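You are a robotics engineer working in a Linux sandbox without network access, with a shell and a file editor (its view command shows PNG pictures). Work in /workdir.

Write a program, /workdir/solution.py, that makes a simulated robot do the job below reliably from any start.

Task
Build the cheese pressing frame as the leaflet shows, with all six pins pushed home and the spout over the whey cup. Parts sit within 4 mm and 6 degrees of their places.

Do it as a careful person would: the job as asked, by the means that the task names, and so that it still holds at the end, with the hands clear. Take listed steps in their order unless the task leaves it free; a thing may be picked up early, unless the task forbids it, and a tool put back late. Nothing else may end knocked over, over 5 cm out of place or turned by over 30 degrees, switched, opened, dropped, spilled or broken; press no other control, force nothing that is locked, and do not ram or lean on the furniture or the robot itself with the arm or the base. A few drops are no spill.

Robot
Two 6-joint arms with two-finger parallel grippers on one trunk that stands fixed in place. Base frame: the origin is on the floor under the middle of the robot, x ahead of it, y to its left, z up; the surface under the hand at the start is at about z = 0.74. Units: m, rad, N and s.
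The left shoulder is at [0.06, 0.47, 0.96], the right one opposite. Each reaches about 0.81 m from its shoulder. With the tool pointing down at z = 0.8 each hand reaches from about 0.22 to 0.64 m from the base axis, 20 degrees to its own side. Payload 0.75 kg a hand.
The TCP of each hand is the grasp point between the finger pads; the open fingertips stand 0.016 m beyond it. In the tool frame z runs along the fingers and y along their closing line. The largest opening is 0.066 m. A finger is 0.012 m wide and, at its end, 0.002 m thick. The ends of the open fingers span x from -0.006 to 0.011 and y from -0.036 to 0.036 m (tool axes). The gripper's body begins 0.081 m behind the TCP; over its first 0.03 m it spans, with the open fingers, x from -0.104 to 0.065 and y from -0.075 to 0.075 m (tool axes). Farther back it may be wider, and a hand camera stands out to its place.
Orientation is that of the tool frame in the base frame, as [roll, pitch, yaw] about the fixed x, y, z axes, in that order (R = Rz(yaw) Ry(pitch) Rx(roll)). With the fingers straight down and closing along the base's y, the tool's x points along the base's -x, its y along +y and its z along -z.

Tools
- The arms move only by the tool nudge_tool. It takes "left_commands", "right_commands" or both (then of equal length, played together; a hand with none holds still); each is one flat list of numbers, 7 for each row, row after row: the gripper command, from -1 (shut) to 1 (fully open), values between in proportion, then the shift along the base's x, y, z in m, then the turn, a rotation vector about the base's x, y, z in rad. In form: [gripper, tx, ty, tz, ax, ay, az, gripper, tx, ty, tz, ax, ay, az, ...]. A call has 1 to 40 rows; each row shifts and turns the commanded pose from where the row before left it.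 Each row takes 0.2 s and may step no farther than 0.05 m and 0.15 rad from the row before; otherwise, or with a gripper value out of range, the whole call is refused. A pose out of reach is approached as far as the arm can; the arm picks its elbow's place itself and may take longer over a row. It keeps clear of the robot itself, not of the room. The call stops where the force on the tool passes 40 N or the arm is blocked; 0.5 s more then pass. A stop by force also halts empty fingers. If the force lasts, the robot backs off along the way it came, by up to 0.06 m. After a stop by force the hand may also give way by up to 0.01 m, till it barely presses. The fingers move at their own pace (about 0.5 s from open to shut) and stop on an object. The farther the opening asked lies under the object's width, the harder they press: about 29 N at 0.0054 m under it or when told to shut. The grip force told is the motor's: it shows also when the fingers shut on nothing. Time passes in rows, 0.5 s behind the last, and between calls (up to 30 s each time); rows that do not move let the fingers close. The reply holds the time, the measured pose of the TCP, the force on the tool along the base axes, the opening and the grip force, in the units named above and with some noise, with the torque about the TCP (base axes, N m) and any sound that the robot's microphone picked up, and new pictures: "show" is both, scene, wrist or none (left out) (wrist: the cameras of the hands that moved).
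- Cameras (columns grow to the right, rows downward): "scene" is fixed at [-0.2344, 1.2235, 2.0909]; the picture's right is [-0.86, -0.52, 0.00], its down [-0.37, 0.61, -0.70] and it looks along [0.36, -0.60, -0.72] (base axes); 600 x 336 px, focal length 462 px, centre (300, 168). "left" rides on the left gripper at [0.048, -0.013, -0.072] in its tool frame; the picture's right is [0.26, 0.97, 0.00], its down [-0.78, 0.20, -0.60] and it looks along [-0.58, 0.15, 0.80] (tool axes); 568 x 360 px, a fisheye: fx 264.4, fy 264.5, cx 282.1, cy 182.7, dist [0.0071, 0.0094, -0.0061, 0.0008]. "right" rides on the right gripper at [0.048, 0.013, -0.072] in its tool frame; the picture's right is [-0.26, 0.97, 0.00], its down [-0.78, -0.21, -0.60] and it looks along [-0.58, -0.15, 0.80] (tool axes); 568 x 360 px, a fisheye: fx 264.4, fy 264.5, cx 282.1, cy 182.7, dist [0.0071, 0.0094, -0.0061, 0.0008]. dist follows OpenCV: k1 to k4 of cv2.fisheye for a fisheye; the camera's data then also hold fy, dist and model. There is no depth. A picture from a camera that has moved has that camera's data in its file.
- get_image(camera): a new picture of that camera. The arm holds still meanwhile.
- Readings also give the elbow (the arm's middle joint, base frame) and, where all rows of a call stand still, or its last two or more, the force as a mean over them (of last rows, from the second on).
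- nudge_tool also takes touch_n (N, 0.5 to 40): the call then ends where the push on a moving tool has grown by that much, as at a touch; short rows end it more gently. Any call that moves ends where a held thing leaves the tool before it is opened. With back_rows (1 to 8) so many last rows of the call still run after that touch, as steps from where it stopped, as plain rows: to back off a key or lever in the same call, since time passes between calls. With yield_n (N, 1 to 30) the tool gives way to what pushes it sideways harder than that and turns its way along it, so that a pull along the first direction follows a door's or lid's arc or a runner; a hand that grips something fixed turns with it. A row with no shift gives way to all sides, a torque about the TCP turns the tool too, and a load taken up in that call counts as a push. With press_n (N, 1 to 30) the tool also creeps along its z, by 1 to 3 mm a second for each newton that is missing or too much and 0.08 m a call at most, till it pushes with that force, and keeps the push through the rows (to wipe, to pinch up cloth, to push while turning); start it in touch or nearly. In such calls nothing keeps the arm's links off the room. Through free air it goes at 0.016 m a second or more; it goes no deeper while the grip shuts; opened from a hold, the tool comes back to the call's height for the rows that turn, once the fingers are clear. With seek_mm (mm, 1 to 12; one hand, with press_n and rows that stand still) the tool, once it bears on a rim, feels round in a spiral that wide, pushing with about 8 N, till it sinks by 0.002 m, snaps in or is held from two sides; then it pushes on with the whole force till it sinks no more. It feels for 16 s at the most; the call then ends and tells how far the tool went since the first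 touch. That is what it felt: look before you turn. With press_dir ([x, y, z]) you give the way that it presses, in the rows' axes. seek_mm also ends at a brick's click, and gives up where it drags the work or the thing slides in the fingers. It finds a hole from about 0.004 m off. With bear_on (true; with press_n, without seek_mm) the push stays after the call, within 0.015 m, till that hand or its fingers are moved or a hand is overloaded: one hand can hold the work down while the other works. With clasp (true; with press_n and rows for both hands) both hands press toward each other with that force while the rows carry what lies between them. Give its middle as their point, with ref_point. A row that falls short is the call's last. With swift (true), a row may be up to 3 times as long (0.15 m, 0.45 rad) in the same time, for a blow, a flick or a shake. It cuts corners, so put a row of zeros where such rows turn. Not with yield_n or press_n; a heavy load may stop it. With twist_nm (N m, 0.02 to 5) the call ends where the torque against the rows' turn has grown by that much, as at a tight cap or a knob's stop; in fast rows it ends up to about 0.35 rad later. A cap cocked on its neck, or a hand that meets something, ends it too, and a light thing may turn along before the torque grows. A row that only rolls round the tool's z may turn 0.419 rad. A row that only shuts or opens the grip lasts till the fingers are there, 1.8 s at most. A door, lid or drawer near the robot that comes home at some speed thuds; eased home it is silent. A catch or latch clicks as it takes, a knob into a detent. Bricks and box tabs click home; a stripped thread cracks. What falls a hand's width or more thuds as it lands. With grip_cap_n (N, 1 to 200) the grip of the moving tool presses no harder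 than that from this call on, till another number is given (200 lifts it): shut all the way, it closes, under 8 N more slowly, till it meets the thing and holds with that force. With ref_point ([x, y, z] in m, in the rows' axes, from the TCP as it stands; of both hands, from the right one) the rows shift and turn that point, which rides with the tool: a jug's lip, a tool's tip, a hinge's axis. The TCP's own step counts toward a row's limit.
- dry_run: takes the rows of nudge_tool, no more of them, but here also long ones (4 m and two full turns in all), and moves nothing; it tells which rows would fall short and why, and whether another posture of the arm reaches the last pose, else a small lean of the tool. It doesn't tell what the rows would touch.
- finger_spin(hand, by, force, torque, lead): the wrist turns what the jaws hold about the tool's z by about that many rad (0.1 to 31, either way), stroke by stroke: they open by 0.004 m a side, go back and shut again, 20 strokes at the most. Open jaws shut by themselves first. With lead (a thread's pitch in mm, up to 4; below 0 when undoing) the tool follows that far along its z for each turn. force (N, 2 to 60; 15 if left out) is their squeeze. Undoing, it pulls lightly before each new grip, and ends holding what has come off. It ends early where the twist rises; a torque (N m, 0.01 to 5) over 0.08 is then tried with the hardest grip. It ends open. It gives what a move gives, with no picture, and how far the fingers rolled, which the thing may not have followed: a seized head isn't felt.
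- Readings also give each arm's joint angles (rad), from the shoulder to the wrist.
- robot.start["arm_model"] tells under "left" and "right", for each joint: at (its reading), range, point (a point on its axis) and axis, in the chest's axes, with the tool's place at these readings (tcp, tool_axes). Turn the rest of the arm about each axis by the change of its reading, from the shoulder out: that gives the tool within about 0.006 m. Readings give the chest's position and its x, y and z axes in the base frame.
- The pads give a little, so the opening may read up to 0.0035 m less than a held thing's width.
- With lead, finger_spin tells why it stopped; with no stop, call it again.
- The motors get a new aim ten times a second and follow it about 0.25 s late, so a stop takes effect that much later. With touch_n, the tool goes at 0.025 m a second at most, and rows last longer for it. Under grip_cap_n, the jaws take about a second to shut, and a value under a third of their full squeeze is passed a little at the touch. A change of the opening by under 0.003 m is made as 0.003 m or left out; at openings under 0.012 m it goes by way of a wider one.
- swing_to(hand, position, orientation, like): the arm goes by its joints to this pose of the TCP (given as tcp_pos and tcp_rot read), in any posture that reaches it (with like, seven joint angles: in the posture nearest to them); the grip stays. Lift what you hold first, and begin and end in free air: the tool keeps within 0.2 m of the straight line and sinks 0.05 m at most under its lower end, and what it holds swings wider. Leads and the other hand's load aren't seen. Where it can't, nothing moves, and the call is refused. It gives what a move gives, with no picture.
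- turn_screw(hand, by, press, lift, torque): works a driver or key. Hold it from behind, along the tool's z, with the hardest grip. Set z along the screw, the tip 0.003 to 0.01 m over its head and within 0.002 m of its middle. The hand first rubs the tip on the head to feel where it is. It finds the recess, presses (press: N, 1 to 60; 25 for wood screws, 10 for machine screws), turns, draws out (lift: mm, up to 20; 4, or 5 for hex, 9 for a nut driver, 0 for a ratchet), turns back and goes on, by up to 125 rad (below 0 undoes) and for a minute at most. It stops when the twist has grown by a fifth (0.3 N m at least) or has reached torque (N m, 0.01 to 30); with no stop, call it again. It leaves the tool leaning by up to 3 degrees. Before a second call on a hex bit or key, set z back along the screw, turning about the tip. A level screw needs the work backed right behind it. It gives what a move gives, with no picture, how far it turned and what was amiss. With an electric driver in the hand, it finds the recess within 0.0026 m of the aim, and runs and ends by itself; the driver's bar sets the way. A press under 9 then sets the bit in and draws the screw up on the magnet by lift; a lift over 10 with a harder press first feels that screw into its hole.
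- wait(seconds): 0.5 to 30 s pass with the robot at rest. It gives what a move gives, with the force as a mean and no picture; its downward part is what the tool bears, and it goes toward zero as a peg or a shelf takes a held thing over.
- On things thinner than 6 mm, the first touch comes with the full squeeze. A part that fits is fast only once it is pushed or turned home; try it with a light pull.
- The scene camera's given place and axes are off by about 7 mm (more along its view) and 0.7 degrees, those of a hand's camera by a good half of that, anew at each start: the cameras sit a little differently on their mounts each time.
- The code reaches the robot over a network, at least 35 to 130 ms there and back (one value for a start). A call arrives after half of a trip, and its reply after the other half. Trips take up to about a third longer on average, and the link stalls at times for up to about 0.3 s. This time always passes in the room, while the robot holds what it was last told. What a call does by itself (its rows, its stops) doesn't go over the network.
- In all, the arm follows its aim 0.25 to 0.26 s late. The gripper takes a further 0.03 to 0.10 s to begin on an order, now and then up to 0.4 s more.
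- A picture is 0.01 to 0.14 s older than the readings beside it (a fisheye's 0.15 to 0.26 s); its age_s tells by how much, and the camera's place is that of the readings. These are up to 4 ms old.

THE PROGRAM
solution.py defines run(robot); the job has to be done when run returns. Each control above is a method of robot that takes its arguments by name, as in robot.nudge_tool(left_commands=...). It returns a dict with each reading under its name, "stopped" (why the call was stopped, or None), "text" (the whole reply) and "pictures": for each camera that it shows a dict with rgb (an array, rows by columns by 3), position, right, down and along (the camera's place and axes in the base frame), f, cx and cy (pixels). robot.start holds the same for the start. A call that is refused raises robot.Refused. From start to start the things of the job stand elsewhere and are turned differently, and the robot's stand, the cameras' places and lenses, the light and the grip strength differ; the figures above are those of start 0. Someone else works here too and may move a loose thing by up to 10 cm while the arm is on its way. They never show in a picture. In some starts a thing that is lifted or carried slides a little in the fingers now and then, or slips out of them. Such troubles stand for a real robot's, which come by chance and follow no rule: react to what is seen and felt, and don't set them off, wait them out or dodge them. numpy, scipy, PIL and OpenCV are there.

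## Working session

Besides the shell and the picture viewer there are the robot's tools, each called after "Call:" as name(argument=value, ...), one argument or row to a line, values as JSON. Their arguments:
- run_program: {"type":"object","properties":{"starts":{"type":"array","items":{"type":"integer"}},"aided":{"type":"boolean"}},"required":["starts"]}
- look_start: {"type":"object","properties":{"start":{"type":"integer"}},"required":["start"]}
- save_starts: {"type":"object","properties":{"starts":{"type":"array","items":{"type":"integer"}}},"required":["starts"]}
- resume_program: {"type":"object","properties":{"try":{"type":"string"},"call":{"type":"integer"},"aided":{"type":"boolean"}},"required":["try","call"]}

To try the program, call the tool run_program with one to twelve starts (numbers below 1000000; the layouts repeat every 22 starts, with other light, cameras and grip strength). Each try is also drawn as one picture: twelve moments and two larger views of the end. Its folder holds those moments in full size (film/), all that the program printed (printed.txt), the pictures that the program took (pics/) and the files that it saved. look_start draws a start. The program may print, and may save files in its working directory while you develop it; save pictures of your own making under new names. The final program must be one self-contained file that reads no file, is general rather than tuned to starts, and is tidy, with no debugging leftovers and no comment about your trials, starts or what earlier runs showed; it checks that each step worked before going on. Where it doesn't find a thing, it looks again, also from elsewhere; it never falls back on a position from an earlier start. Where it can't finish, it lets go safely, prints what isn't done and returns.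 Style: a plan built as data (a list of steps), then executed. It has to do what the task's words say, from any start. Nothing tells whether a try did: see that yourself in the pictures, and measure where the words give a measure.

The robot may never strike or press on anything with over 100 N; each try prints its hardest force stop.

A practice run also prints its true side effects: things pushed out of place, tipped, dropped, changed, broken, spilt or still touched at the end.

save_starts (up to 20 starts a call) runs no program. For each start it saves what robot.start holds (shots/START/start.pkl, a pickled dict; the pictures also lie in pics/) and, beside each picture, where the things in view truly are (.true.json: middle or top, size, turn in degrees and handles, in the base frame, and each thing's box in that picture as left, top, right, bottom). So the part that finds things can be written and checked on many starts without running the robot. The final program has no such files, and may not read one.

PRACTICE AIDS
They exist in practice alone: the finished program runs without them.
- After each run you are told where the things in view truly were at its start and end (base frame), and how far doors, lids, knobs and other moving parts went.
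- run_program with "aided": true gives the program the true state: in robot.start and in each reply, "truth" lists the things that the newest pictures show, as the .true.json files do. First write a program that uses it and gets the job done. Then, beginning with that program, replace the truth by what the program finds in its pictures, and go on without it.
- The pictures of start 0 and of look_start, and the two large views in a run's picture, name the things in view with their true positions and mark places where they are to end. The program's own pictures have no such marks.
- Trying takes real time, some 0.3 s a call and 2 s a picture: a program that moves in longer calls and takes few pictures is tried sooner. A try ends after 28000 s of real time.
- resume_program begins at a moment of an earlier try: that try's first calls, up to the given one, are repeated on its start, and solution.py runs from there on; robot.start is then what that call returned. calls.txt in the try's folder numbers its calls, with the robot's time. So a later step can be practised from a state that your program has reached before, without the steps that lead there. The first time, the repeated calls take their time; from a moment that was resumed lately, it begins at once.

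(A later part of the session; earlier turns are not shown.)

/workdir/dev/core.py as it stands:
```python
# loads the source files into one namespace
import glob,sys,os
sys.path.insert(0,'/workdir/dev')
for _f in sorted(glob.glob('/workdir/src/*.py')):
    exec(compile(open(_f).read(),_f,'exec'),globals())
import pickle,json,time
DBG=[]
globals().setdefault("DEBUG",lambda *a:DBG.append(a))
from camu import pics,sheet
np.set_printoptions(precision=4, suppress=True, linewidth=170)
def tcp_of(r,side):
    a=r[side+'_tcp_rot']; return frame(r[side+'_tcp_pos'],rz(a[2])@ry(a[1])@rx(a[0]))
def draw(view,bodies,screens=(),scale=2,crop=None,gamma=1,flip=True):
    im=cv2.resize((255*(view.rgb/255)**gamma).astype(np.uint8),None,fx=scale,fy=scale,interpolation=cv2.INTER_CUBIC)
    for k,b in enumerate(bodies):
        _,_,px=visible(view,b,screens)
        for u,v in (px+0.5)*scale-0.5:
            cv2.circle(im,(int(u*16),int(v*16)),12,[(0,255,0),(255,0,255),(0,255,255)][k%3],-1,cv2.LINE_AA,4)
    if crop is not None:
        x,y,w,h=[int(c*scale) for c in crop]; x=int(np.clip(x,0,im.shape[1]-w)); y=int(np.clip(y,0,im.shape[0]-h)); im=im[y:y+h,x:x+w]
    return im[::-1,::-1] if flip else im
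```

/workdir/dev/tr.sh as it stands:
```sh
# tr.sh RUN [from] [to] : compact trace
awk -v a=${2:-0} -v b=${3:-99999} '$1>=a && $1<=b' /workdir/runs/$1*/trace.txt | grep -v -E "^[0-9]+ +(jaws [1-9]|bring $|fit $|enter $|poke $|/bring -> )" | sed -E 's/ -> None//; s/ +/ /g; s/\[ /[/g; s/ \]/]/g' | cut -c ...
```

```bash
cd /workdir; bash dev/tr.sh 049 974 1230 | grep -v "steer\|glide\|travel_to" | cut -c1-150; cat runs/034*/printed.txt | tail -3 | cut -c1-300; ls runs/034*/
```

```text
974 look l 14 dtool [-0.2 -0.2 -0.]
974 review -> True off[-1.2 -0.1 0.1] rot[-0. -2.9 -0.9] h1.2
974 ==== STEP peg call 974
974 next_move peg -> move peg 0.1 
974 take peg right c0.0+0.1 w10 gap30 z[0 50 -87] x[0 87 50] at[0 -5 51]
980 look r 2 dtool [0.6 0.7 -0.9]
983 look r 3 dtool [-0.5 0.6 -0.3]
987 jaws 0.0m 9.6
989 look r 3 held:True dtool [0.1 0.4 0.6] dheld [0.6 0. -1.2 0.3 -0. 0.2]
993 look r 16 held:True dtool [-0.9 -0.9 0.4] dheld [0.4 0.5 -0.5 -0.2 0. -0.1]
995 look r 16 held:True dtool [0.3 -0. 0.2] dheld [-0.2 -0.2 -0. 0.2 -0.1 0.1]
1000 push 0.4N err[-0.8 -0.5 -3.8 -0.1 0.1 -0.1]
1000 slide 7.2m -> 3.3m 
1001 push 1.5N err[0.7 -1.6 -1. -0. -0. -0.3]
1001 slide -1.0m -> -2.0m 
1005 look r 17 dtool [-0.1 0.3 0.5]
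1008 look r 19 dtool [0. -0.2 0.1]
1010 look r 13 dtool [-0.2 1. 0.1]
1010 review -> True off[-0.7 -1. 2.1] rot[0.5 -0.8 -0.] h2.1
1010 ==== STEP large weight call 1010
1010 next_move large weight -> move large weight 0.2 
1010 take large weight right c0.0+0.1 w54 gap66 z[0 50 -87] x[0 -87 -50] at[0 -3 20]
1012 look r 14 dtool [1.2 -0.6 -0.9]
1015 look r 9 -large weight dtool [0.4 0.2 -0.6]
1015 /take !! Setback('the large weight is not where it was')
1015 SETBACK the large weight is not where it was
1015 ==== STEP large weight call 1015
1017 look r 11 NEW large weight dtool [0.4 -0.2 0.5]
1017 next_move large weight -> move large weight 0.2 
1017 take large weight right c0.0+0.1 w54 gap66 z[0 50 -87] x[0 -87 -50] at[0 -3 20]
1019 look r 14 dtool [-0.9 -0.6 -0.]
1022 look r 10 -large weight dtool [0.6 0.1 -0.9]
1022 /take !! Setback('the large weight is not where it was')
1022 SETBACK the large weight is not where it was
1022 ==== STEP large weight call 1022
1024 look r 11 NEW large weight dtool [0.5 -0.2 0.3]
1024 next_move large weight -> move large weight 0.2 
1024 take large weight right c0.0+0.1 w54 gap66 z[0 50 -87] x[0 -87 -50] at[0 -3 20]
1026 look r 13 dtool [-1.1 -0.9 -0.1]
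1029 look r 10 -large weight dtool [1. 0.1 -0.7]
1029 /take !! Setback('the large weight is not where it was')
1029 SETBACK the large weight is not where it was
1029 ==== STEP large weight call 1029
1031 look r 11 NEW large weight dtool [0.1 -0.3 0.2]
1031 next_move large weight -> move large weight 0.2 
1031 take large weight right c0.0+0.1 w54 gap66 z[0 50 -87] x[0 -87 -50] at[0 -3 20]
1033 look r 13 dtool [1.1 -0.1 -0.6]
1036 look r 10 dtool [-0.4 -0.4 -0.2]
1040 jaws 0.0m 53.2
1042 look r 9 held:True dtool [0.3 -0.1 0.2] dheld [0.2 0. -0.5 0.1 -0. -0.1]
1045 look r 9 held:True dtool [-0. -0.5 1.] dheld [0. -0. 0.1 0. 0.1 -0.]
1047 look r 10 held:True dtool [0. -0.1 0.2] dheld [-0. -0. 0. 0. -0. -0.]
1052 push 0.4N err[-1.2 1.1 -1. -0. -0. -0.1]
1052 slide 53.5m -> 52.4m 
1053 push 0.4N err[-1.7 1. -1.5 -0. 0.2 -0.1]
1054 push 0.4N err[-0.9 0.1 -1. -0.1 -0.3 -0.2]
1055 push 0.4N err[-0.9 0.2 -0.9 -0.2 -0. -0.2]
1056 push 1.5N err[-1.6 -0.3 -2.9 -0.2 0.1 -0.3]
1056 slide -1.0m -> -3.9m 
1060 look r 14 -pin dtool [0.6 1.4 0.6]
1063 look r 15 dtool [0. -0. 0.4]
1065 look r 12 dtool [0.5 0.9 0.4]
1065 review -> True off[-0.9 0.4 -4.7] rot[-0. 0.6 0.] h-4.7
1065 SETBACK the large weight is not in its place
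1065 ==== STEP large weight call 1065
1065 next_move large weight -> move large weight 0.1 
1065 take large weight right c0.0+0.1 w54 gap66 z[0 50 -87] x[0 87 50] at[0 -9 17]
1069 look r 16 dtool [0.2 0.6 0.9]
1072 look r 17 dtool [-0. 0.5 0.1]
1076 jaws 0.0m 53.2
1077 look r 16 held:True dtool [-0.4 -0.2 0.1] dheld [0.2 0. 0.3 -0.1 -0.2 -0.]
1081 look r 18 dtool [0.3 0.5 1.]
1084 look r 19 dtool [-0.1 0.3 0.3]
1086 look r 13 dtool [-0.2 0.6 0.4]
1086 review -> True off[-0.4 0.3 -4.1] rot[-0.4 0.2 0.] h-4.1
1086 SETBACK the large weight is not in its place
1086 ==== STEP large weight call 1086
1086 next_move large weight -> move large weight 0.1 
1086 take large weight right c0.0+0.1 w54 gap66 z[0 50 -87] x[0 87 50] at[0 -9 17]
1089 look r 17 dtool [0.2 0.8 1.1]
1092 look r 16 dtool [-0.3 0.3 -0.]
1096 jaws 0.0m 52.8
1097 look r 14 -peg held:True dtool [-0.4 0.1 0.3] dheld [-0.1 0.1 0.9 -0.1 -0.6 -0.2]
1101 look r 19 dtool [-0.4 0.5 0.7]
1104 look r 19 dtool [-0.2 0.1 0.4]
1106 look r 14 dtool [-0.5 0.6 0.2]
1106 review -> True off[0.4 -0.2 -3.9] rot[-0.2 0.1 0.] h-3.9
1106 SETBACK the large weight is not in its place
1106 ==== STEP large weight call 1106
1106 next_move large weight -> move large weight 0.1 
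1106 take large weight right c0.0+0.1 w54 gap66 z[0 50 -87] x[0 87 50] at[0 -9 17]
1109 look r 18 dtool [-0.6 0.9 0.7]
1112 look r 17 dtool [0.2 0.1 0.3]
1116 jaws 0.0m 53.2
1117 look r 15 held:True dtool [-0.6 0.4 0.5] dheld [0. 0.1 0.9 -0.2 0.1 -0.1]
1121 look r 16 dtool [-0.3 0.5 0.7]
1121 review -> True off[0.5 -0.3 -3.2] rot[0.3 -0.2 -0.] h-3.1
1121 ==== STEP middling weight call 1121
1121 next_move middling weight -> move middling weight 0.3 
1121 take middling weight right c0.0+0.1 w44 gap64 z[0 50 -87] x[0 87 50] at[0 -9 17]
1125 look r 2 dtool [0.9 0.7 -0.1]
1128 look r 2 dtool [0.5 0.1 -0.6]
1132 jaws 0.0m 42.8
1134 look r 1 held:True dtool [0.1 0.1 -0.1] dheld [0.5 -0.1 -0. 0.3 -0.1 0.2]
1137 look r 15 held:True dtool [-0.5 0.7 0.4] dheld [-3. -0. 8. 0.1 -1.6 0.1]
1139 look r 17 held:True dtool [-0.4 0. 0.1] dheld [-0.1 -0. 0.2 0.1 -0. 0.1]
1141 look r 15 held:True dtool [0.1 0.4 0.1] dheld [0. -0. 0. 0. 0.1 0.]
1145 push 0.4N err[-0.5 0. -3.9 -0.1 0.2 0.3]
1145 slide 37.5m -> 33.6m 
1146 push 0.4N err[1.4 -0.6 -1.6 -0.2 0.2 0.]
1147 push 1.5N err[1.3 -0.6 -3.1 -0.4 0.4 0.3]
1147 slide -1.0m -> -4.1m 
1151 look r 16 dtool [-0.1 0.3 0.5]
1151 review -> True off[0.3 -0.5 -2.8] rot[0.9 -0.1 -0.] h-2.7
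1151 ==== STEP small weight call 1151
1151 next_move small weight -> move small weight 0.4 
1151 take small weight right c0.0+0.1 w34 gap54 z[0 50 -87] x[0 87 50] at[0 -9 17]
1155 look r 3 dtool [0.9 -0.8 -0.1]
1158 look r 3 dtool [-0.1 0.2 -0.1]
1162 jaws 0.0m 32.8
1164 look r 3 held:True dtool [0.3 -0.3 0.1] dheld [0.5 -0.2 -0.2 0.9 -0. 0.5]
1167 look r 16 held:True dtool [-0.7 0.4 0.2] dheld [-0. -0. -0.1 0.1 -0.4 0.1]
1169 look r 15 held:True dtool [-0.2 0.1 -0.1] dheld [-0. -0. 0. 0. -0. 0.]
1174 push 0.4N err[-0.1 0.2 -7. -0.3 0.6 -0.2]
1174 slide 21.5m -> 14.4m 
1175 push 1.5N err[0.2 0.8 -3.8 -0.2 0.5 -0.1]
1175 slide -1.0m -> -4.9m 
1179 look r 15 dtool [-0.2 0.2 0.9]
1179 review -> True off[0.1 0.1 -3.1] rot[0.1 -0.1 -0.] h-3.1
1179 ==== RECHECK
1182 look r 7 dtool [0.1 0.2 -0.4]
1182 review -> True off[-2. 0.1 0.1] rot[0. -2.4 0.1] h2.0
1183 jaws 0.0m 0.0
1187 look r 7 dtool [0. 0. 0.5]
1191 push 1.0N err[-1.6 -1. -1.7 -0.2 0.3 0.1]
1192 push 1.0N err[-1.6 -0.9 -1.6 -0.2 0.3 0.1]
1192 slide -3.0m -> 0.7m 
1196 /poke -> <<run_path>.Hand object at 0x7fd3727f5450> 
1199 look r 7 dtool [-0.8 0. -0.]
1199 review -> True off[-0.2 -0.1 -0.1] rot[0. -2.3 -0.] h0.2
1202 look l 15 dtool [0.2 1.2 -0.9]
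1202 review -> True off[-2.7 -0.3 0.2] rot[-0. -1.4 1.1] h2.7
1203 jaws 0.0m 0.0
1206 look l 7 dtool [0. 0.4 0.2]
1209 push 1.0N err[-6.4 -6.8 -1.2 -0.1 0.2 -1.2]
1210 push 1.0N err[-2.3 -3.2 0.3 -0.2 0.2 -0.6]
1210 slide -3.0m -> 4.4m 
1214 /poke -> <<run_path>.Hand object at 0x7fd37270a660> 
1217 look l 14 dtool [0. 0.8 -0.9]
1217 review -> True off[-2.6 -0.2 0.1] rot[0. -1.4 1.] h2.6
1221 look r 19 dtool [-1.4 0.7 0.5]
1221 review -> True off[-1.2 -0.1 -0.2] rot[0. -2.3 0.6] h1.3
1225 look l 16 -pin dtool [0.2 1.2 -0.6]
1225 review -> True off[-0.9 0. -0.1] rot[0.1 -3.3 -0.9] h0.9
1227 look l 17 dtool [-0.1 0.7 -0.5]
1227 review -> True off[-1.7 -0.3 0.2] rot[0. -1.4 0.9] h1.7
1229 look l 17 dtool [-0.5 1.5 0.9]
1229 review -> True off[-1.3 0.4 -0.4] rot[-0. -3.7 -1.2] h1.4
lever: the left arm has no free route
lever: the left arm has no free route
calls 847 pics 60 real 1224 s, in calls 1079 s; lever@529 lever@552 lever@567 lever@568 lever@569 lever@570 lever@571 lever@572 lever@573 lever@574 lever@575 lever@576 lever@585 pivotpin@617 plungerpi@657 plungerpi@682 peg@718 largeweig@747 middlingw@783 smallweig@815
calls.txt
film
film.png
log.pkl
pics
printed.txt
solution.py
trace.txt
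```

View /workdir/start0/pics/000_scene.png

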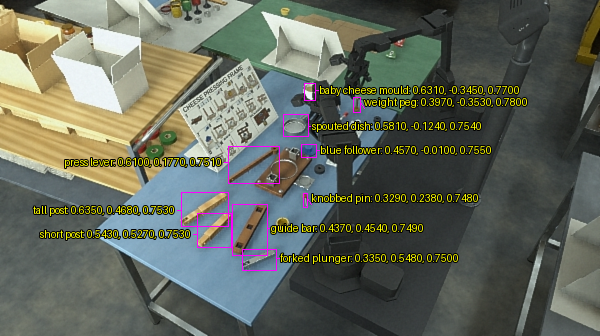

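```bash
cd /workdir; bash dev/tr.sh 049 722 750 | cut -c1-120; bash dev/tr.sh 049 780 804 | grep -v look | cut -c1-120; python dev/lg.py 049 723 731 740 751 788 797 805 807 raw s=2 f=plunger:0,0,118 w=200,200 c=4; cp v/a.png v/b.png; python dev/lg.py 049 1012 1015 1036 both s=2 f=large_weight w=260,200
```

```text
722 glide err[-2.3 1.1 1.3 -0. 0.2 -0.1]
723 look l 10 held:True dtool [-0.1 0.4 0.3] dheld [-0. 0. 0. 0. -0. -0.]
724 steer err[-0.2 -0.7 2.3 -0.5 -0.5 -0.1]
725 steer err[-1.2 -0.8 -0.6 -0.8 -0.8 -0.2]
726 steer err[1.6 0.3 -2.6 -1. -1.3 -0.1]
727 steer err[-0.1 0.9 -2.8 -0.8 -0.7 -0.1]
728 steer err[0.2 -0.1 0.3 -0.9 -0.5 0.2]
729 push 0.4N err[0.8 0.9 6.4 -0.5 -0.7 0.2]
730 push 2.5N err[-0. 1.3 2.7 -0. -0.4 0.2]
730 slide 29.0m -> 34.9m 
731 look l 10 held:True dtool [0.6 -0.3 -0.2] dheld [-0. 0.1 -0. -0.1 -0.1 0.]
733 glide err[-0.8 0.8 6.5 -0.3 -0.9 0.1]
734 look l 10 held:True dtool [-0.3 0.5 -0.1] dheld [-0. 0. -0. -0.1 -0. -0.]
735 steer err[-1.2 -0.3 1. -0.2 -1.3 0.1]
736 steer err[-0.2 -1. 3.8 -0.7 -2.2 -0.3]
737 steer err[0.4 0.3 1.6 -1. -2.5 -0.3]
738 steer err[-0.2 0.7 -1.4 -0.9 -2.4 -0.3]
739 push 0.4N err[0.5 -2.8 1.3 -0.6 0. 0.3]
739 slide 29.0m -> 30.7m 
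740 look l 9 held:True dtool [-0.2 0.5 -0.2] dheld [-3.8 -0.1 -2.1 0.2 -6.7 0.]
742 glide err[0.4 -1.2 -7.5 0.4 0.3 0.2]
743 look l 8 held:True dtool [-0.2 0.6 0.2] dheld [0.1 0.1 -0.3 -0.3 -0. 0.2]
744 steer err[-0.4 -0.9 2.9 0.4 0.1 0.1]
745 steer err[1.4 0.3 0.4 0.5 0. 0.1]
746 steer err[1.4 -0.8 2.4 0.5 0. 0.1]
747 steer err[0.1 -0.3 -1.1 0.7 0.5 0.1]
748 push 0.4N err[-1.7 -0.7 6.7 -0.7 -0.1 -0.1]
749 push 2.5N err[-0.5 0.1 -0.1 -0.3 0.3 0.2]
750 push 2.2N err[-1. 1. -0.8 0.1 0.5 -0.]
750 slide 29.0m -> 27.2m 
780 glide err[0.7 -0.8 0.8 -0.1 0.3 -0.2]
782 steer err[-0.5 0.9 0.8 -0.2 0.1 -0.1]
783 steer err[-0. -0.1 -0.1 -0.2 -0. 0.1]
784 steer err[-1. -0.5 -1.7 -0.5 -0.3 -0.1]
785 steer err[0. -0.6 1.4 -0.6 -0.6 -0.2]
786 push 0.4N err[0.8 -0.1 6.7 -0.5 -0.7 -0.1]
787 push 2.5N err[2. -0.3 2.1 -0.4 -0.7 0.1]
787 slide 29.0m -> 35.5m 
790 glide err[-0.8 1.1 2.3 -0.2 -0.5 0.3]
792 steer err[0.2 0.2 3.1 -0.2 -0.9 0.6]
793 steer err[0.5 -1.7 3.3 -0.6 -1.5 0.6]
794 steer err[-0.7 0.4 -0.2 -0.5 -1.5 0.4]
795 steer err[-0.5 0.2 -2.4 -0.7 -1.4 0.5]
796 push 0.4N err[-0.8 -1.9 2.2 -0.4 -0. 0.]
796 slide 29.0m -> 31.3m 
799 glide err[-1.3 -0.4 -6.1 0.4 0.6 0.4]
801 steer err[0.3 0.2 0. 0.5 0.6 -0.]
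802 steer err[-0.1 -0.3 0.2 0.5 0.6 -0.]
803 steer err[-0.1 -0.2 0.9 0.5 0.6 -0.1]
804 push 0.4N err[-0.3 1.3 -1.5 0.5 0.2 -0.3]
804 slide 29.0m -> 26.1m 
```

View /workdir/v/b.png

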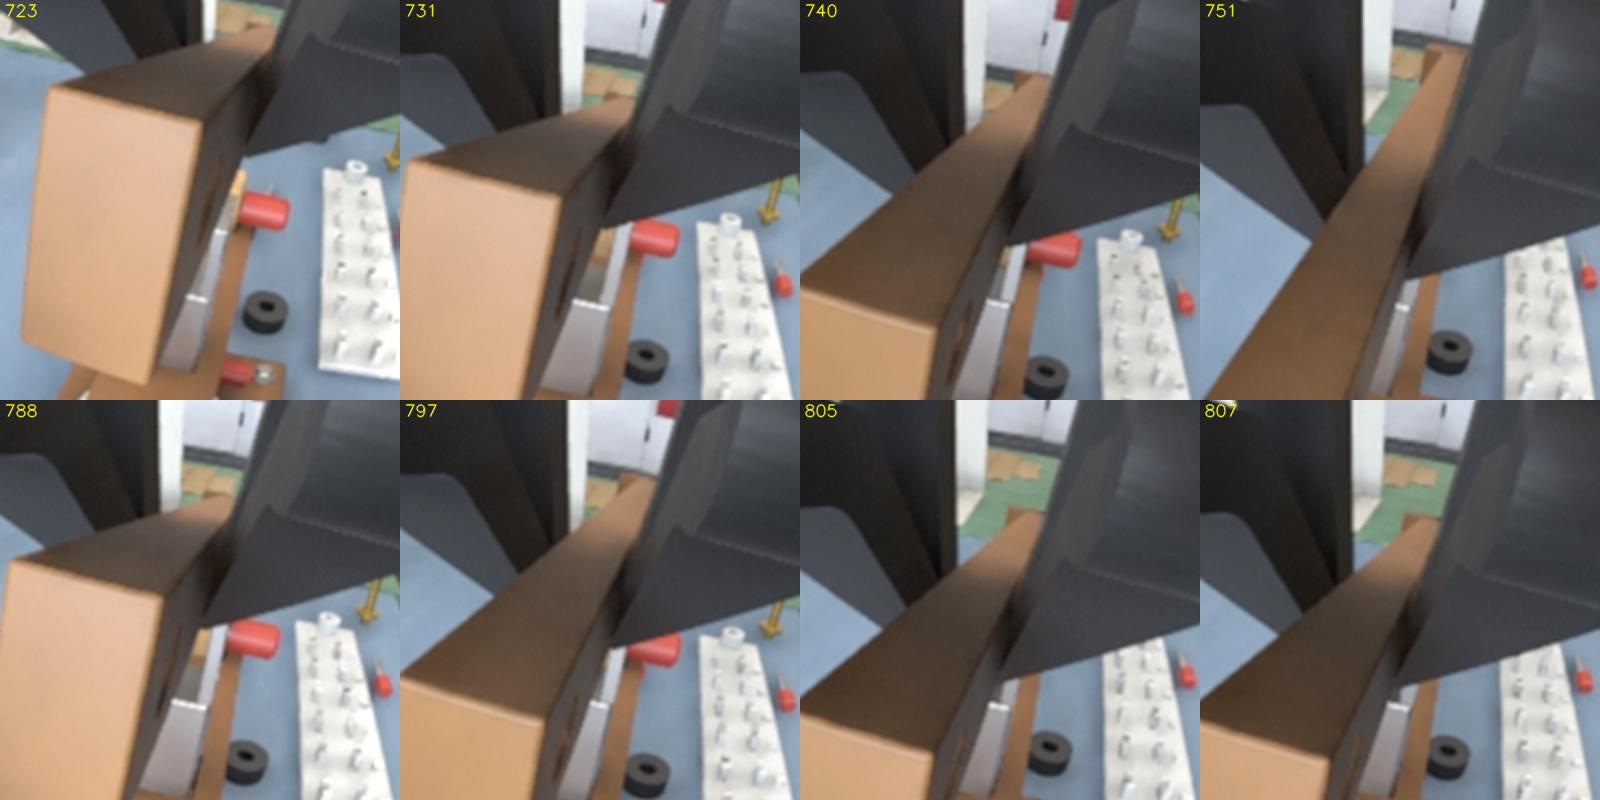

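View /workdir/v/a.png

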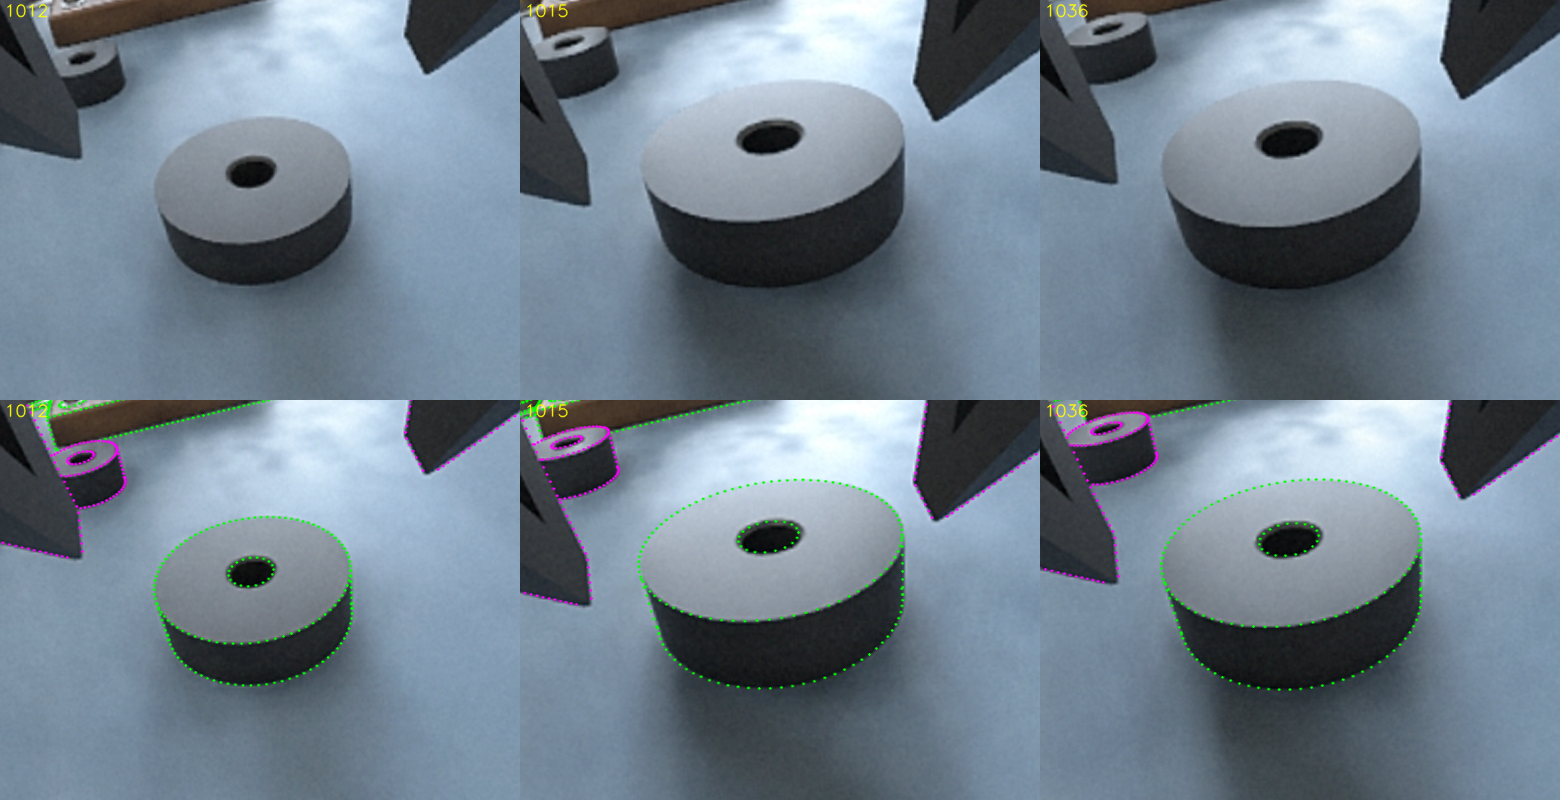

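```bash
cd /workdir; cat src/h_finder.py
```

```text
# ---------------------------------------------------------------- finding things

# Colours as warmth, greenness and lightness (logarithms; the table sets the white balance): means and spreads.
COLOURS = {
    "white": ((0.0, 0.01, 0.3), (0.14, 0.07, 0.45)), "brown": ((0.53, 0.025, -0.3), (0.24, 0.06, 0.55)),
    "pale": ((0.5, 0.1, 0.05), (0.24, 0.07, 0.3)), "cheese": ((0.4, 0.14, 0.15), (0.25, 0.1, 0.4)),
    "blue": ((-0.8, 0.0, -0.2), (0.24, 0.08, 0.42)), "yellow": ((0.88, 0.3, -0.4), (0.35, 0.14, 0.5)),
    "dark": ((-0.02, 0.01, -0.7), (0.14, 0.06, 0.35)), "red": ((0.87, -0.32, -0.25), (0.3, 0.14, 0.45)),
}
LYING = np.array([[0, 0, 1.0], [1, 0, 0], [0, 1, 0]])


def scattered(features, count):
    """Indices of rows that lie far apart."""
    chosen, apart = [], np.full(len(features), np.inf)
    for _ in range(min(count, len(features))):
        chosen.append(int(np.argmax(apart)))
        apart = np.minimum(apart, np.linalg.norm(features - features[chosen[-1]], axis=1))
    return chosen


class Kind:
    """How a kind of thing looks, and how it lies on the table."""

    def __init__(self, name, colour, sweep, rotation=np.eye(3), count=1, coloured=lambda x, y, z: True):
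        """The sweep is the range of turns on the table, in degrees, that a search has to try."""
        self.name, self.shape, self.colour, self.sweep, self.count = name, SHAPES[name], colour, sweep * DEG, count
        low, high = self.shape.bounds
        points = np.random.default_rng(0).uniform(low - 9 * MM, high + 9 * MM, (12000, 3))
        depth, painted = self.shape.distance(points), coloured(*points.T / MM)
        core, halo = points[painted & (depth < -1.2 * MM)], points[painted & (depth > 5 * MM) & (depth < 9 * MM)]
        self.core, self.halo = core[:40], halo[scattered(halo, 80)]
        turned = self.shape.skeleton @ rotation.T
        middle = (turned.min(0) + turned.max(0)) / 2
        self.resting = frame([-middle[0], -middle[1], -turned[:, 2].min()], rotation)

    def at(self, x, y, yaw):
        return frame([x, y, TABLE], rz(yaw)) @ self.resting

    def stencil(self):
        """Some of the level edges that show from above when it lies: their points and headings."""
        eye = carry(inverse(self.resting), [0.01, 0.02, 3.0])
        points, tangents = self.shape.edges(eye)
        keep = ~self.shape.hides(eye, points + self.resting[2, :3] * 0.6 * MM)
        points, tangents = carry(self.resting, points), tangents @ self.resting[:3, :3].T
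        keep &= (np.abs(tangents[:, 2]) < 0.4) & (points[:, 2] > 0.5 * MM) & (points[:, 2] < 0.07)
        points, headings = points[keep], np.arctan2(tangents[keep, 1], tangents[keep, 0])
        chosen = scattered(np.column_stack([points, 0.01 * np.cos(2 * headings), 0.01 * np.sin(2 * headings)]), 48)
        return points[chosen], headings[chosen]

    def yaws(self):
        reach = np.linalg.norm(self.stencil[0][:, :2], axis=1).max()
        count = max(1, int(self.sweep / min(0.006 / reach, 12 * DEG)))
        return (np.arange(count) / count - 0.5) * self.sweep

    def doubt(self, wide):
        """How far its pose may differ from a supposed one on the table. Pins and the peg may lie on other things."""
        height, tilt = {"pin": (6 * MM, 10 * DEG), "peg": (3 * MM, 0.5 * DEG)}.get(self.name, (0.3 * MM, 0.3 * DEG))
        return spread([wide, wide, height], [tilt, tilt, wide / MM * DEG])


KINDS = {kind.name: kind for kind in (
    Kind("base", "brown", 120, coloured=lambda x, y, z: (z < 18) & (x > -64)),
    Kind("pin rest", "white", 180), Kind("guide bar", "brown", 180), Kind("lever", "brown", 360),
    Kind("tall post", "pale", 360, LYING), Kind("short post", "pale", 360, LYING), Kind("plunger", "white", 360, LYING),
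    Kind("dish", "white", 360), Kind("mould", "cheese", 0, coloured=lambda x, y, z: (z > 34) & (np.hypot(x, y) < 18)),
    Kind("follower", "blue", 0), Kind("cup", "yellow", 0), Kind("peg", "yellow", 0), Kind("large weight", "dark", 0),
    Kind("middling weight", "dark", 0), Kind("small weight", "dark", 0),
    Kind("pin", "red", 360, count=6, coloured=lambda x, y, z: x < -2),
)}


class Overhead:
    """A view laid flat at a few levels, telling how near each cell is to an edge of each heading."""

    CELL, HEADINGS, BORDER = 3 * MM, 12, 56
    LEVELS = np.array([5, 11, 18, 27, 40, 58]) * MM

    def __init__(self, shot):
        self.shot, self.view = shot, shot.view
        centre = self.view.pose[:2, 3] + 0.3 * self.view.pose[:2, 2]
        self.xs, self.ys = (np.arange(max(c - 0.38, low), min(c + 0.38, high), self.CELL)
                            for c, low, high in zip(centre, (0.1, -0.75), (0.95, 0.8)))
        self.grid = np.stack(np.meshgrid(self.xs, self.ys, [TABLE], indexing="ij"), -1)[:, :, 0]
        self.pixels = [self.view.project(self.grid + EZ * level) for level in self.LEVELS]
        self.nearness, self.likeness = functools.cache(self._nearness), functools.cache(self._likeness)

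    def _nearness(self, level):
        view, pixels = self.view, self.pixels[level]
        along_x, along_y = np.gradient(pixels, axis=(0, 1))
        area = np.abs(along_x[..., 0] * along_y[..., 1] - along_x[..., 1] * along_y[..., 0])
        distances = view.lookup(view.chamfer().transpose(1, 2, 0), pixels)
        maps = []
        for angle in np.arange(self.HEADINGS) * np.pi / self.HEADINGS:
            tangent = np.cos(angle) * along_x + np.sin(angle) * along_y
            bins = np.rint(np.arctan2(tangent[..., :1], -tangent[..., 1:]) / np.pi * View.BINS).astype(int) % View.BINS
            width = np.maximum(0.8 * area / (np.linalg.norm(tangent, axis=-1) + 1e-9), 1.1)
            maps.append(np.exp(-0.5 * (np.take_along_axis(distances, bins, 2)[..., 0] / width) ** 2))
        maps = np.array(maps, np.float32)
        return np.pad((maps - 0.5 * maps.mean(0)) * view.shows(pixels), ((0, 0), (self.BORDER,) * 2, (self.BORDER,) * 2))

    def _likeness(self, level, colour):
        pixels = self.pixels[level]
        return np.pad((self.shot.likeness(pixels, colour) * self.view.shows(pixels)).astype(np.float32), self.BORDER)

    def propose(self, kind, count):
        """The best few poses for a kind of thing lying on the table."""
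        (points, headings), core = kind.stencil, carry(kind.resting, kind.core[:16])
        levels, core_levels = (np.abs(p[:, 2:] - self.LEVELS).argmin(1) for p in (points, core))
        rows, columns = self.grid.shape[:2]
        best, best_yaw = np.zeros((rows, columns), np.float32), np.zeros((rows, columns))
        for yaw in kind.yaws():
            cells, core_cells = (np.rint(p @ rz(yaw)[:2].T / self.CELL).astype(int) + self.BORDER for p in (points, core))
            bins = np.rint((headings + yaw) / np.pi * self.HEADINGS).astype(int) % self.HEADINGS
            edge = sum(self.nearness(level)[k, i:i + rows, j:j + columns] for level, k, (i, j) in zip(levels, bins, cells))
            fill = sum(self.likeness(level, kind.colour)[i:i + rows, j:j + columns] for level, (i, j) in zip(core_levels, core_cells))
            score = edge / len(points) * np.minimum(fill / len(core) / 0.4, 1)
            best_yaw[score > best] = yaw
            np.maximum(best, score, out=best)
        for _ in range(count):
            i, j = np.unravel_index(np.argmax(best), best.shape)
            if best[i, j] < 0.18:
                return
            best[max(i - 3, 0):i + 4, max(j - 3, 0):j + 4] = 0
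            yield kind.at(self.xs[i], self.ys[j], best_yaw[i, j])


@dataclass(eq=False)
class Candidate:
    """A thing that a picture seems to show."""
    kind: Kind
    start: np.ndarray
    found: Fit
    whole: float
    merit: float

    @property
    def pose(self):
        return nudged(self.start, self.found.step)


class Shot:
    """A picture of a hand's camera, taken at the pose that the belief holds, and what can be learned from it."""

    def __init__(self, belief, side, picture):
        self.belief, self.side, self.view = belief, side, View(picture)
        limb = belief.limbs[side]
        self.open = self.view.free.copy()
        self._mask_fingers()
        red, green, blue = np.log(self.view.smooth + 10).transpose(2, 0, 1)
        self.tones = np.dstack([red - blue, green - (red + blue) / 2, (red + green + blue) / 3])
        table = (self.beyond > 0) & (red - blue < -0.12) & (np.abs(self.tones[..., 1]) < 0.12) & (blue > 4.5)
        self.clipped = self.view.smooth.max(2) > 247
        if table.sum() > 6000:
            limb.table_tone[2] = np.median(self.tones[table, 2])
        if (table & ~self.clipped).sum() > 6000:
            limb.table_tone[:2] = np.median(self.tones[table & ~self.clipped, :2], axis=0)
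        self.tones -= (limb.table_tone - (-0.31, 0.03, 0)) * (0.6, 0.6, 1)

    def _mask_fingers(self):
        limb, view = self.belief.limbs[self.side], self.view
        view.pose = limb.mount
        grid = np.stack(np.meshgrid(np.arange(0.5, view.width, 2), np.arange(0.5, view.height, 2)), -1)
        eye = limb.mount[:3, 3]
        hidden = finger_shape(limb.gap).hides(eye, eye + 0.2 * view.rays(grid.reshape(-1, 2)), 0.6 * MM)
        hidden = cv2.resize(hidden.reshape(grid.shape[:2]).astype(np.uint8), (view.width, view.height))
        self.beyond = self.open & (1 - hidden)
        self.refresh()

    def refresh(self, thing=None):
        """Brings the view up to the belief. Only a thing in this hand can lie in front of the fingers."""
        self.view.pose = self.belief.camera(self.side)
        self.view.free = self.open if thing is not None and thing.holder == self.side else self.beyond

    def screens(self, but=None):
        belief = self.belief
        bodies = [Body(thing.shape, belief.pose(thing)) for thing in belief.things if thing is not but and not thing.lost]
        if but is not None and but.holder == self.side:
            bodies.append(belief.hand_bodies(self.side)[0])
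        return bodies + belief.hand_bodies(other_side(self.side)) + belief.table.fixtures

    def likeness(self, pixels, colour):
        """How well pixels match a colour. Overexposed ones may be paler."""
        (mean, wide), tones = np.array(COLOURS[colour]), self.view.lookup(self.tones, pixels)
        plain, pale = ((((tones - mean * fade) / wide) ** 2).sum(-1) for fade in (1, np.array([0.5, 0.7, 1])))
        return np.exp(-0.5 * np.where(self.view.lookup(self.clipped, pixels), np.minimum(plain, pale), plain))

    def well_placed(self, thing_pose, shape):
        """Whether the camera is near enough to a thing, and high enough over it, to judge what it is."""
        ray = self.view.pose[:3, 3] - carry(thing_pose, shape.ball[0])
        return np.linalg.norm(ray) < 0.46 and unit(ray)[2] > 0.72

    def _in_sight(self, points, screens, margin=0.0):
        seen, eye = self.view.shows(self.view.project(points)), self.view.pose[:3, 3]
        for screen in screens:
            into = inverse(screen.pose)
            seen &= ~screen.shape.hides(carry(into, eye), carry(into, points), margin)
        return seen

    def colouring(self, kind, pose, screens):
        """How much of the thing is in sight, how well that has its colour, and how much the colour spills over."""
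        body = Body(kind.shape, pose)
        screens = in_the_way(self.view, body, screens)
        core, halo = carry(pose, kind.core), carry(pose, kind.halo)
        seen = self._in_sight(core, screens)
        fill = self.likeness(self.view.project(core[seen]), kind.colour).mean() if seen.any() else 0.0
        whole = min(seen.mean(), self.view.shows(self.view.project(carry(pose, kind.shape.skeleton))).mean())
        beside = self._in_sight(2 * halo - self.view.pose[:3, 3], screens + [body], 3 * MM)
        spill = np.sort(self.likeness(self.view.project(halo[beside]), kind.colour))[-3:].mean() if beside.any() else 0.0
        return whole, fill, spill

    def map_table(self):
        """Notes where the picture shows the bare table."""
        table = self.belief.table
        self.refresh()
        pixels = self.view.project(table.grid)
        warmth, greenness, lightness = self.view.lookup(self.tones, pixels).transpose(2, 0, 1)
        near = self.view.shows(pixels) & (np.linalg.norm(table.grid - self.view.pose[:3, 3], axis=2) < 0.6)
        table.seen |= near
        table.bare |= near & (warmth < -0.13) & (np.abs(greenness - 0.02) < 0.08) & (lightness > -0.4)
        for base in self.belief.of_kind("base"):
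            table.place_fixtures(base.pose[:3, 3])

    def calibrate(self):
        """Finds the camera's place on the hand from the edges of the fingers."""
        belief, limb = self.belief, self.belief.limbs[self.side]
        self.view.free = self.open
        slopes = belief.tool_slopes(self.side) - belief.camera_slopes(self.side, limb.tool()[:3, 3])
        found = fit(self.view, belief.hand_bodies(self.side)[0], belief.doubt(slopes), [], belief.rng)
        if found and found.agreement > 0.6:
            belief.absorb(slopes, found.information, found.pull, spread(0.3 * MM, 0.4 * DEG))
        self._mask_fingers()

    def learn(self, thing, found):
        belief, origin = self.belief, self.belief.pose(thing)[:3, 3]
        floor = 0.05 * MM + 0.0012 * np.linalg.norm(origin - self.view.pose[:3, 3])
        belief.absorb(belief.slopes(thing) - belief.camera_slopes(self.side, origin), found.information, found.pull,
                      spread(floor, floor / thing.shape.ball[1]))
        thing.sightings += 1

    def track(self, thing, slack=None):
        """Fits a known thing, if need be with some slack, and learns from it. True if it shows, False if it should but does not."""
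        belief, pose, kind = self.belief, self.belief.pose(thing), KINDS[thing.kind]
        self.refresh(thing)
        prior = belief.doubt(belief.slopes(thing) - belief.camera_slopes(self.side, pose[:3, 3]))
        loose = not (thing.holder or thing.fitted or thing.kind == "base")
        slacks = [np.zeros((6, 6))] + ([slack] * 2 if slack is not None else [kind.doubt(4 * MM)] * loose)
        screens, fits, verdict = self.screens(thing), [], None
        for slack in slacks:
            found = fit(self.view, Body(thing.shape, pose), prior + slack, screens, belief.rng)
            if found is None or found.extent < 12:
                break
            whole, fill, _ = self.colouring(kind, nudged(pose, found.step), screens)
            surprise = found.step @ np.linalg.solve(prior + slack, found.step)
            if found.weakest > 0.3 and surprise < 40 and (fill > 0.08 or whole < 0.3 or not loose):
                fits.append((found.agreement - 0.06 * slack.any(), found, slack))
            verdict = False if whole >= 0.8 or loose and found.extent > 60 and found.agreement < 0.22 else None
            if fits and fits[-1][0] > 0.62 or loose and verdict is None:
                break
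        merit, found, slack = max(fits, key=lambda one: one[0], default=(0, None, None))
        if merit < (0.46 if thing.holder or len(slacks) > 2 else 0.54):
            return verdict
        belief.loosen(thing, slack)
        self.learn(thing, found)
        return True

    def track_all(self, slacks):
        """Fits all things, the large and sure ones first, and returns what track() says of each."""
        things = [thing for thing in self.belief.things if not thing.lost]
        things.sort(key=lambda thing: (thing.kind != "base", thing in slacks, -thing.shape.ball[1]))
        return {thing: self.track(thing, slacks.get(thing)) for thing in things}

    def candidates(self, overhead, kind):
        belief, screens = self.belief, self.screens()
        for pose in overhead.propose(kind, 2 * kind.count + 1):
            if belief.occupied(kind.name, pose):
                continue
            camera = belief.doubt(belief.camera_slopes(self.side, pose[:3, 3]))
            found = fit(self.view, Body(kind.shape, pose), camera + kind.doubt(30 * MM), screens, belief.rng,
                        camera + kind.doubt(2.5 * MM))
            if found and found.extent > 14:
                whole, fill, spill = self.colouring(kind, nudged(pose, found.step), screens)
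                merit = found.agreement - 1.5 * max(0.62 - found.weakest, 0) - max(0.45 - fill, 0) - 0.25 * max(spill - 0.4, 0) * (kind.name not in FIXED)
                yield Candidate(kind, pose, found, whole, merit)

    def discover(self, names, merit=0.66, whole=0.96):
        """Looks for missing things of these kinds and adds those that show clearly."""
        belief = self.belief
        self.refresh()
        names = [name for name in names if belief.missing(name)]
        overhead = Overhead(self) if names else None
        found = [one for name in names for one in self.candidates(overhead, KINDS[name])]
        claimed = []
        for one in sorted(found, key=lambda one: -(one.merit - 0.5) * one.found.extent):
            name = one.kind.name
            if one.merit < merit - 0.08 or not belief.missing(name) or belief.occupied(name, one.pose, claimed):
                continue
            plain = one.whole >= whole and self.well_placed(one.pose, one.kind.shape)
            if one.merit > merit and (one.whole > 0.6 if name in FIXED else plain):
                thing = belief.add(name, one.start, one.kind.doubt(30 * MM))
                self.learn(thing, one.found)
            else:
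                claimed.append(Body(one.kind.shape, one.pose))
                belief.hints.append(one)
        self.refresh()
```

```bash
cd /workdir; sed -n 175,260p src/g_belief.py; sed -n 95,234p src/d_view.py
```

```text
        return slopes if point is None else leverage(origin, point) @ slopes

    def doubt(self, slopes):
        return slopes @ self.cov @ slopes.T + spread(0.02 * MM, 0.02 * DEG)

    def absorb(self, slopes, information, pull, floor=FLOOR):
        """Takes in a measurement of the step that the slopes describe, trusting it no better than the floor."""
        damping = np.linalg.inv(np.eye(6) + information @ floor)
        information, pull = damping @ information, damping @ pull
        link = self.cov @ slopes.T
        gain = link @ np.linalg.inv(np.eye(6) + information @ slopes @ link)
        change = gain @ pull
        self.cov = self.cov - gain @ information @ link.T
        self.cov = (self.cov + self.cov.T) / 2
        for limb in self.limbs.values():
            limb.offsets = limb.offsets + change[limb.slots[0]]
            limb.drift = limb.drift + change[limb.slots[1]]
            limb.mount = nudged(limb.mount, change[limb.slots[2]])
        for thing in self.things:
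            thing.pose = nudged(thing.pose, change[thing.slot])

    def restate(self, thing, pose, slopes, cov):
        """Gives a thing a new pose that hangs on the state by the slopes, with some doubt of its own."""
        rows = slopes @ self.cov
        self.cov[thing.slot, :], self.cov[:, thing.slot] = rows, rows.T
        self.cov[thing.slot, thing.slot] = rows @ slopes.T + cov
        thing.pose = pose

    def loosen(self, thing, cov):
        """Adds doubt, given in the base frame, to a thing's pose."""
        axes = both(self.limbs[thing.holder].tool()[:3, :3]) if thing.holder else np.eye(6)
        self.cov[thing.slot, thing.slot] += axes.T @ cov @ axes

    def attach(self, thing, side, grip):
        """The jaws have shut on a thing: they centre it and line it up with their pads."""
        tool = self.limbs[side].tool()
        slopes = both(tool[:3, :3].T) @ (self.slopes(thing) - self.tool_slopes(side, thing.pose[:3, 3]))
        pose, nominal = inverse(tool) @ thing.pose, inverse(grip.tool)
        back = leverage(grip.pad, pose[:3, 3])
        shaken = spread(np.array([0.5, 3, 0.5]) * MM, np.array([12 if grip.makeshift else 4, 1.2, 4]) * DEG)
        self.restate(thing, pose, slopes, back @ shaken @ back.T)
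        thing.holder, thing.grip, thing.fitted = side, grip, False
        slopes = np.zeros((6, len(self.cov)))
        slopes[:, thing.slot] = np.linalg.inv(back)
        firm = (0 if grip.makeshift else 1) / ((4 if thing.kind == "dish" else 1.2) * DEG) ** 2
        information = np.diag([0, 1 / (0.5 * MM) ** 2, 0, firm, 0, firm])
        self.absorb(slopes, information, information @ slopes[:, thing.slot] @ step_to(pose, nominal))

    def detach(self, thing, cov):
        pose, slopes = self.pose(thing), self.slopes(thing)
        thing.holder = None
        self.restate(thing, pose, slopes, cov)

    def tie(self, thing, mate, pose, cov):
        """Takes a thing to be at a pose that hangs on a mate, give or take the covariance."""
        self.restate(thing, pose, self.slopes(mate, pose[:3, 3]), cov)

    def lay_pins(self):
        """A pin's roll does not show, so it is taken to lie level; and no pin lies in the table."""
        for pin in self.of_kind("pin"):
            if not (pin.holder or pin.fitted) and abs(pin.pose[2, 0]) < 0.9:
                beside = unit(np.cross(EZ, pin.pose[:3, 0]))
                pin.pose = frame(pin.pose[:3, 3], np.column_stack([pin.pose[:3, 0], beside, np.cross(pin.pose[:3, 0], beside)]))
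                points = carry(pin.pose, pin.shape.skeleton)
                lowest = points[np.argmin(points[:, 2])]
                if lowest[2] < TABLE - 0.3 * MM:
                    information = np.diag([0, 0, 1 / (0.5 * MM) ** 2, 0, 0, 0])
                    self.absorb(self.slopes(pin, lowest), information, information[2] * (TABLE - lowest[2]))

    def held(self, side):
        return next((thing for thing in self.things if thing.holder == side), None)

    def read(self, reply):
        """Takes in new readings. The farther an arm has gone, the more of its drift is new."""
        for limb in self.limbs.values():
            joints, limb.gap = limb.read(reply)
            keep = np.exp(-np.linalg.norm(joints - limb.joints) / 0.5)
            limb.joints, limb.drift, slot = joints, limb.drift * keep, limb.slots[1]
            self.cov[slot, :] *= keep
            self.cov[:, slot] *= keep
            self.cov[slot, slot] += (1 - keep ** 2) * limb.DRIFT


@dataclass(eq=False)
class Body:
    """A shape at a pose in the base frame."""
    shape: Shape
    pose: np.ndarray


@dataclass
class Trace:
    """The visible edges of a body in a view."""
    points: np.ndarray      # in the body's frame
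    pixels: np.ndarray
    normals: np.ndarray
    slopes: np.ndarray      # pixel motion for a motion of the point in the base frame
    weights: np.ndarray

    def motion(self, world, origin):
        """Pixel motion for a step (shift and turn about the origin) of the points."""
        return np.concatenate([self.slopes, np.cross((world - origin)[:, None], self.slopes)], axis=2)


def visible(view, body, screens=()):
    """Points, tangents and pixels of the body's edges that nothing hides from the camera."""
    eye = view.pose[:3, 3]
    own_eye = carry(inverse(body.pose), eye)
    points, tangents = body.shape.edges(own_eye)
    pixels = view.project(carry(body.pose, points))
    keep = view.shows(pixels)
    keep[keep] = ~body.shape.hides(own_eye, points[keep])
    for screen in screens:
        if screen is not body and keep.any():
            to_screen = inverse(screen.pose)
            keep[keep] = ~screen.shape.hides(carry(to_screen, eye), carry(to_screen @ body.pose, points[keep]), 0.1 * MM)
    return points[keep], tangents[keep], pixels[keep]


def trace(view, body, screens=()):
    points, tangents, pixels = visible(view, body, screens)
    world = carry(body.pose, points)
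    slopes = np.stack([view.project(world + 1e-5 * axis) - pixels for axis in np.eye(3)], axis=2) / 1e-5
    along = np.einsum("nij,nj->ni", slopes, tangents @ body.pose[:3, :3].T)
    normals = unit(along[:, ::-1] * [1, -1])
    weights = np.minimum(np.linalg.norm(along, axis=1) * body.shape.spacing * MM / 3, 1)
    if len(points) > 1:
        i, j = cKDTree(pixels).query_pairs(4.0, output_type="ndarray").T
        apart = np.abs(((pixels[i] - pixels[j]) * normals[i]).sum(1))
        crowded = (np.abs((normals[i] * normals[j]).sum(1)) > 0.95) & (apart > 0.5) & (apart < 2.5)
        weights[np.union1d(i[crowded], j[crowded])] *= 0.25
    return Trace(points, pixels, normals, slopes, weights)


def search(view, edges, motion, cov, rng, tries=1500):
    """The step, drawn from a prior, that lays traced edges best onto those of the picture, and its score."""
    pick = rng.choice(len(edges.weights), min(220, len(edges.weights)), replace=False)
    pixels, motion, weights = edges.pixels[pick], motion[pick], edges.weights[pick] + 0.05
    bins = np.rint(np.arctan2(*edges.normals[pick].T[::-1]) / np.pi * View.BINS).astype(int) % View.BINS
    chamfer = view.chamfer()
    metric = np.einsum("nia,nib->ab", motion, motion) / len(pick)
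    precision = np.linalg.inv(cov)
    width = max(np.sqrt(np.trace(metric @ cov)) / 3.5, 1.0)
    steps = rng.standard_normal((tries, len(cov))) @ np.linalg.cholesky(cov).T * 1.3
    steps[0] = 0
    while True:
        at = np.rint(pixels + np.einsum("nia,ha->hni", motion, steps, optimize=True)).astype(int)
        columns, rows = np.clip(at[..., 0], 0, view.width - 1), np.clip(at[..., 1], 0, view.height - 1)
        close = np.where(view.free[rows, columns] > 0, np.exp(-0.5 * (chamfer[bins, rows, columns] / width) ** 2), 0.3)
        scores = close @ weights / weights.sum() - 0.004 * ((steps @ precision) * steps).sum(1)
        order = np.argsort(-scores)
        if width < 0.9:
            return steps[order[0]], scores[order[0]]
        best = steps[order[:tries // 40]]
        jitter = np.linalg.cholesky(np.linalg.inv(precision + 3 * metric / width ** 2))
        steps = np.vstack([best, best[rng.integers(len(best), size=tries // 2)]
                           + rng.standard_normal((tries // 2, len(cov))) @ jitter.T])
        width *= 0.72


def measure(view, edges, reach):
    """Offsets of the picture's edges from the traced ones, with weights that shut out stray matches."""
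    offsets, strength = view.edge_offsets(edges.pixels, edges.normals, reach)
    return offsets, edges.weights * strength / (1 + (offsets / (0.6 * reach)) ** 2) ** 2


def agreement(view, edges, sections):
    """The share of the traced edges that the picture shows: over all, and in the worst section of the body."""
    offsets, strength = view.edge_offsets(edges.pixels, edges.normals, 1.0)
    shown = edges.weights * strength * np.exp(-0.5 * offsets ** 2)
    section = np.linalg.norm(edges.points[:, None] - sections, axis=2).argmin(1)
    share = shown.sum() / edges.weights.sum()
    return share, ((np.bincount(section, shown) + 1.5 * share) / (np.bincount(section, edges.weights) + 1.5)).min()


@dataclass
class Fit:
    """How a body's edges fit a picture: the step to the best pose, and what the picture says about such steps."""
    step: np.ndarray
    information: np.ndarray
    pull: np.ndarray
    agreement: float
    weakest: float
    extent: float


def in_the_way(view, body, bodies):
    """Those bodies that may stand between the camera and this one."""
    def cone(one):
        centre, radius = one.shape.ball
        ray = carry(one.pose, centre) - view.pose[:3, 3]
        length = np.linalg.norm(ray)
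        return ray / length, np.arcsin(radius / length) if radius < length else np.pi, length - radius, length + radius

    ray, angle, _, far = cone(body)
    cones = [(other, *cone(other)) for other in bodies if other is not body]
    return [other for other, way, wide, near, _ in cones if near < far and np.arccos(np.clip(way @ ray, -1, 1)) < angle + wide]


def fit(view, body, prior, bodies, rng, doubt=None):
    """Fits a body whose pose has the given covariance. The search for it spans the doubt, if that is given."""
    screens = in_the_way(view, body, bodies)
    edges = trace(view, body, screens)
    if edges.weights.sum() < 4:
        return None
    doubt = prior if doubt is None else doubt
    motion = edges.motion(carry(body.pose, edges.points), body.pose[:3, 3])
    blur = np.sqrt(np.einsum("nia,ab,nib->", motion, doubt, motion) / len(motion))
    step = search(view, edges, motion, doubt, rng, 3000 if blur > 15 else 1200)[0] if blur > 1.2 else np.zeros(6)
    precision = np.linalg.inv(prior)
    for reach in (2.5, 2.0, 1.5, 1.2, 1.2):
        pose = nudged(body.pose, step)
        edges = trace(view, Body(body.shape, pose), screens)
        if edges.weights.sum() < 4:
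            return None
        offsets, weights = measure(view, edges, reach)
        slopes = np.einsum("ni,nia->na", edges.normals, edges.motion(carry(pose, edges.points), pose[:3, 3]))
        weighted = slopes.T * weights / 0.9 ** 2
        information, pull = weighted @ slopes, weighted @ (offsets + slopes @ step)
        step = np.linalg.solve(information + precision, pull)
    return Fit(step, information, pull, *agreement(view, edges, body.shape.sections), edges.weights.sum())
```

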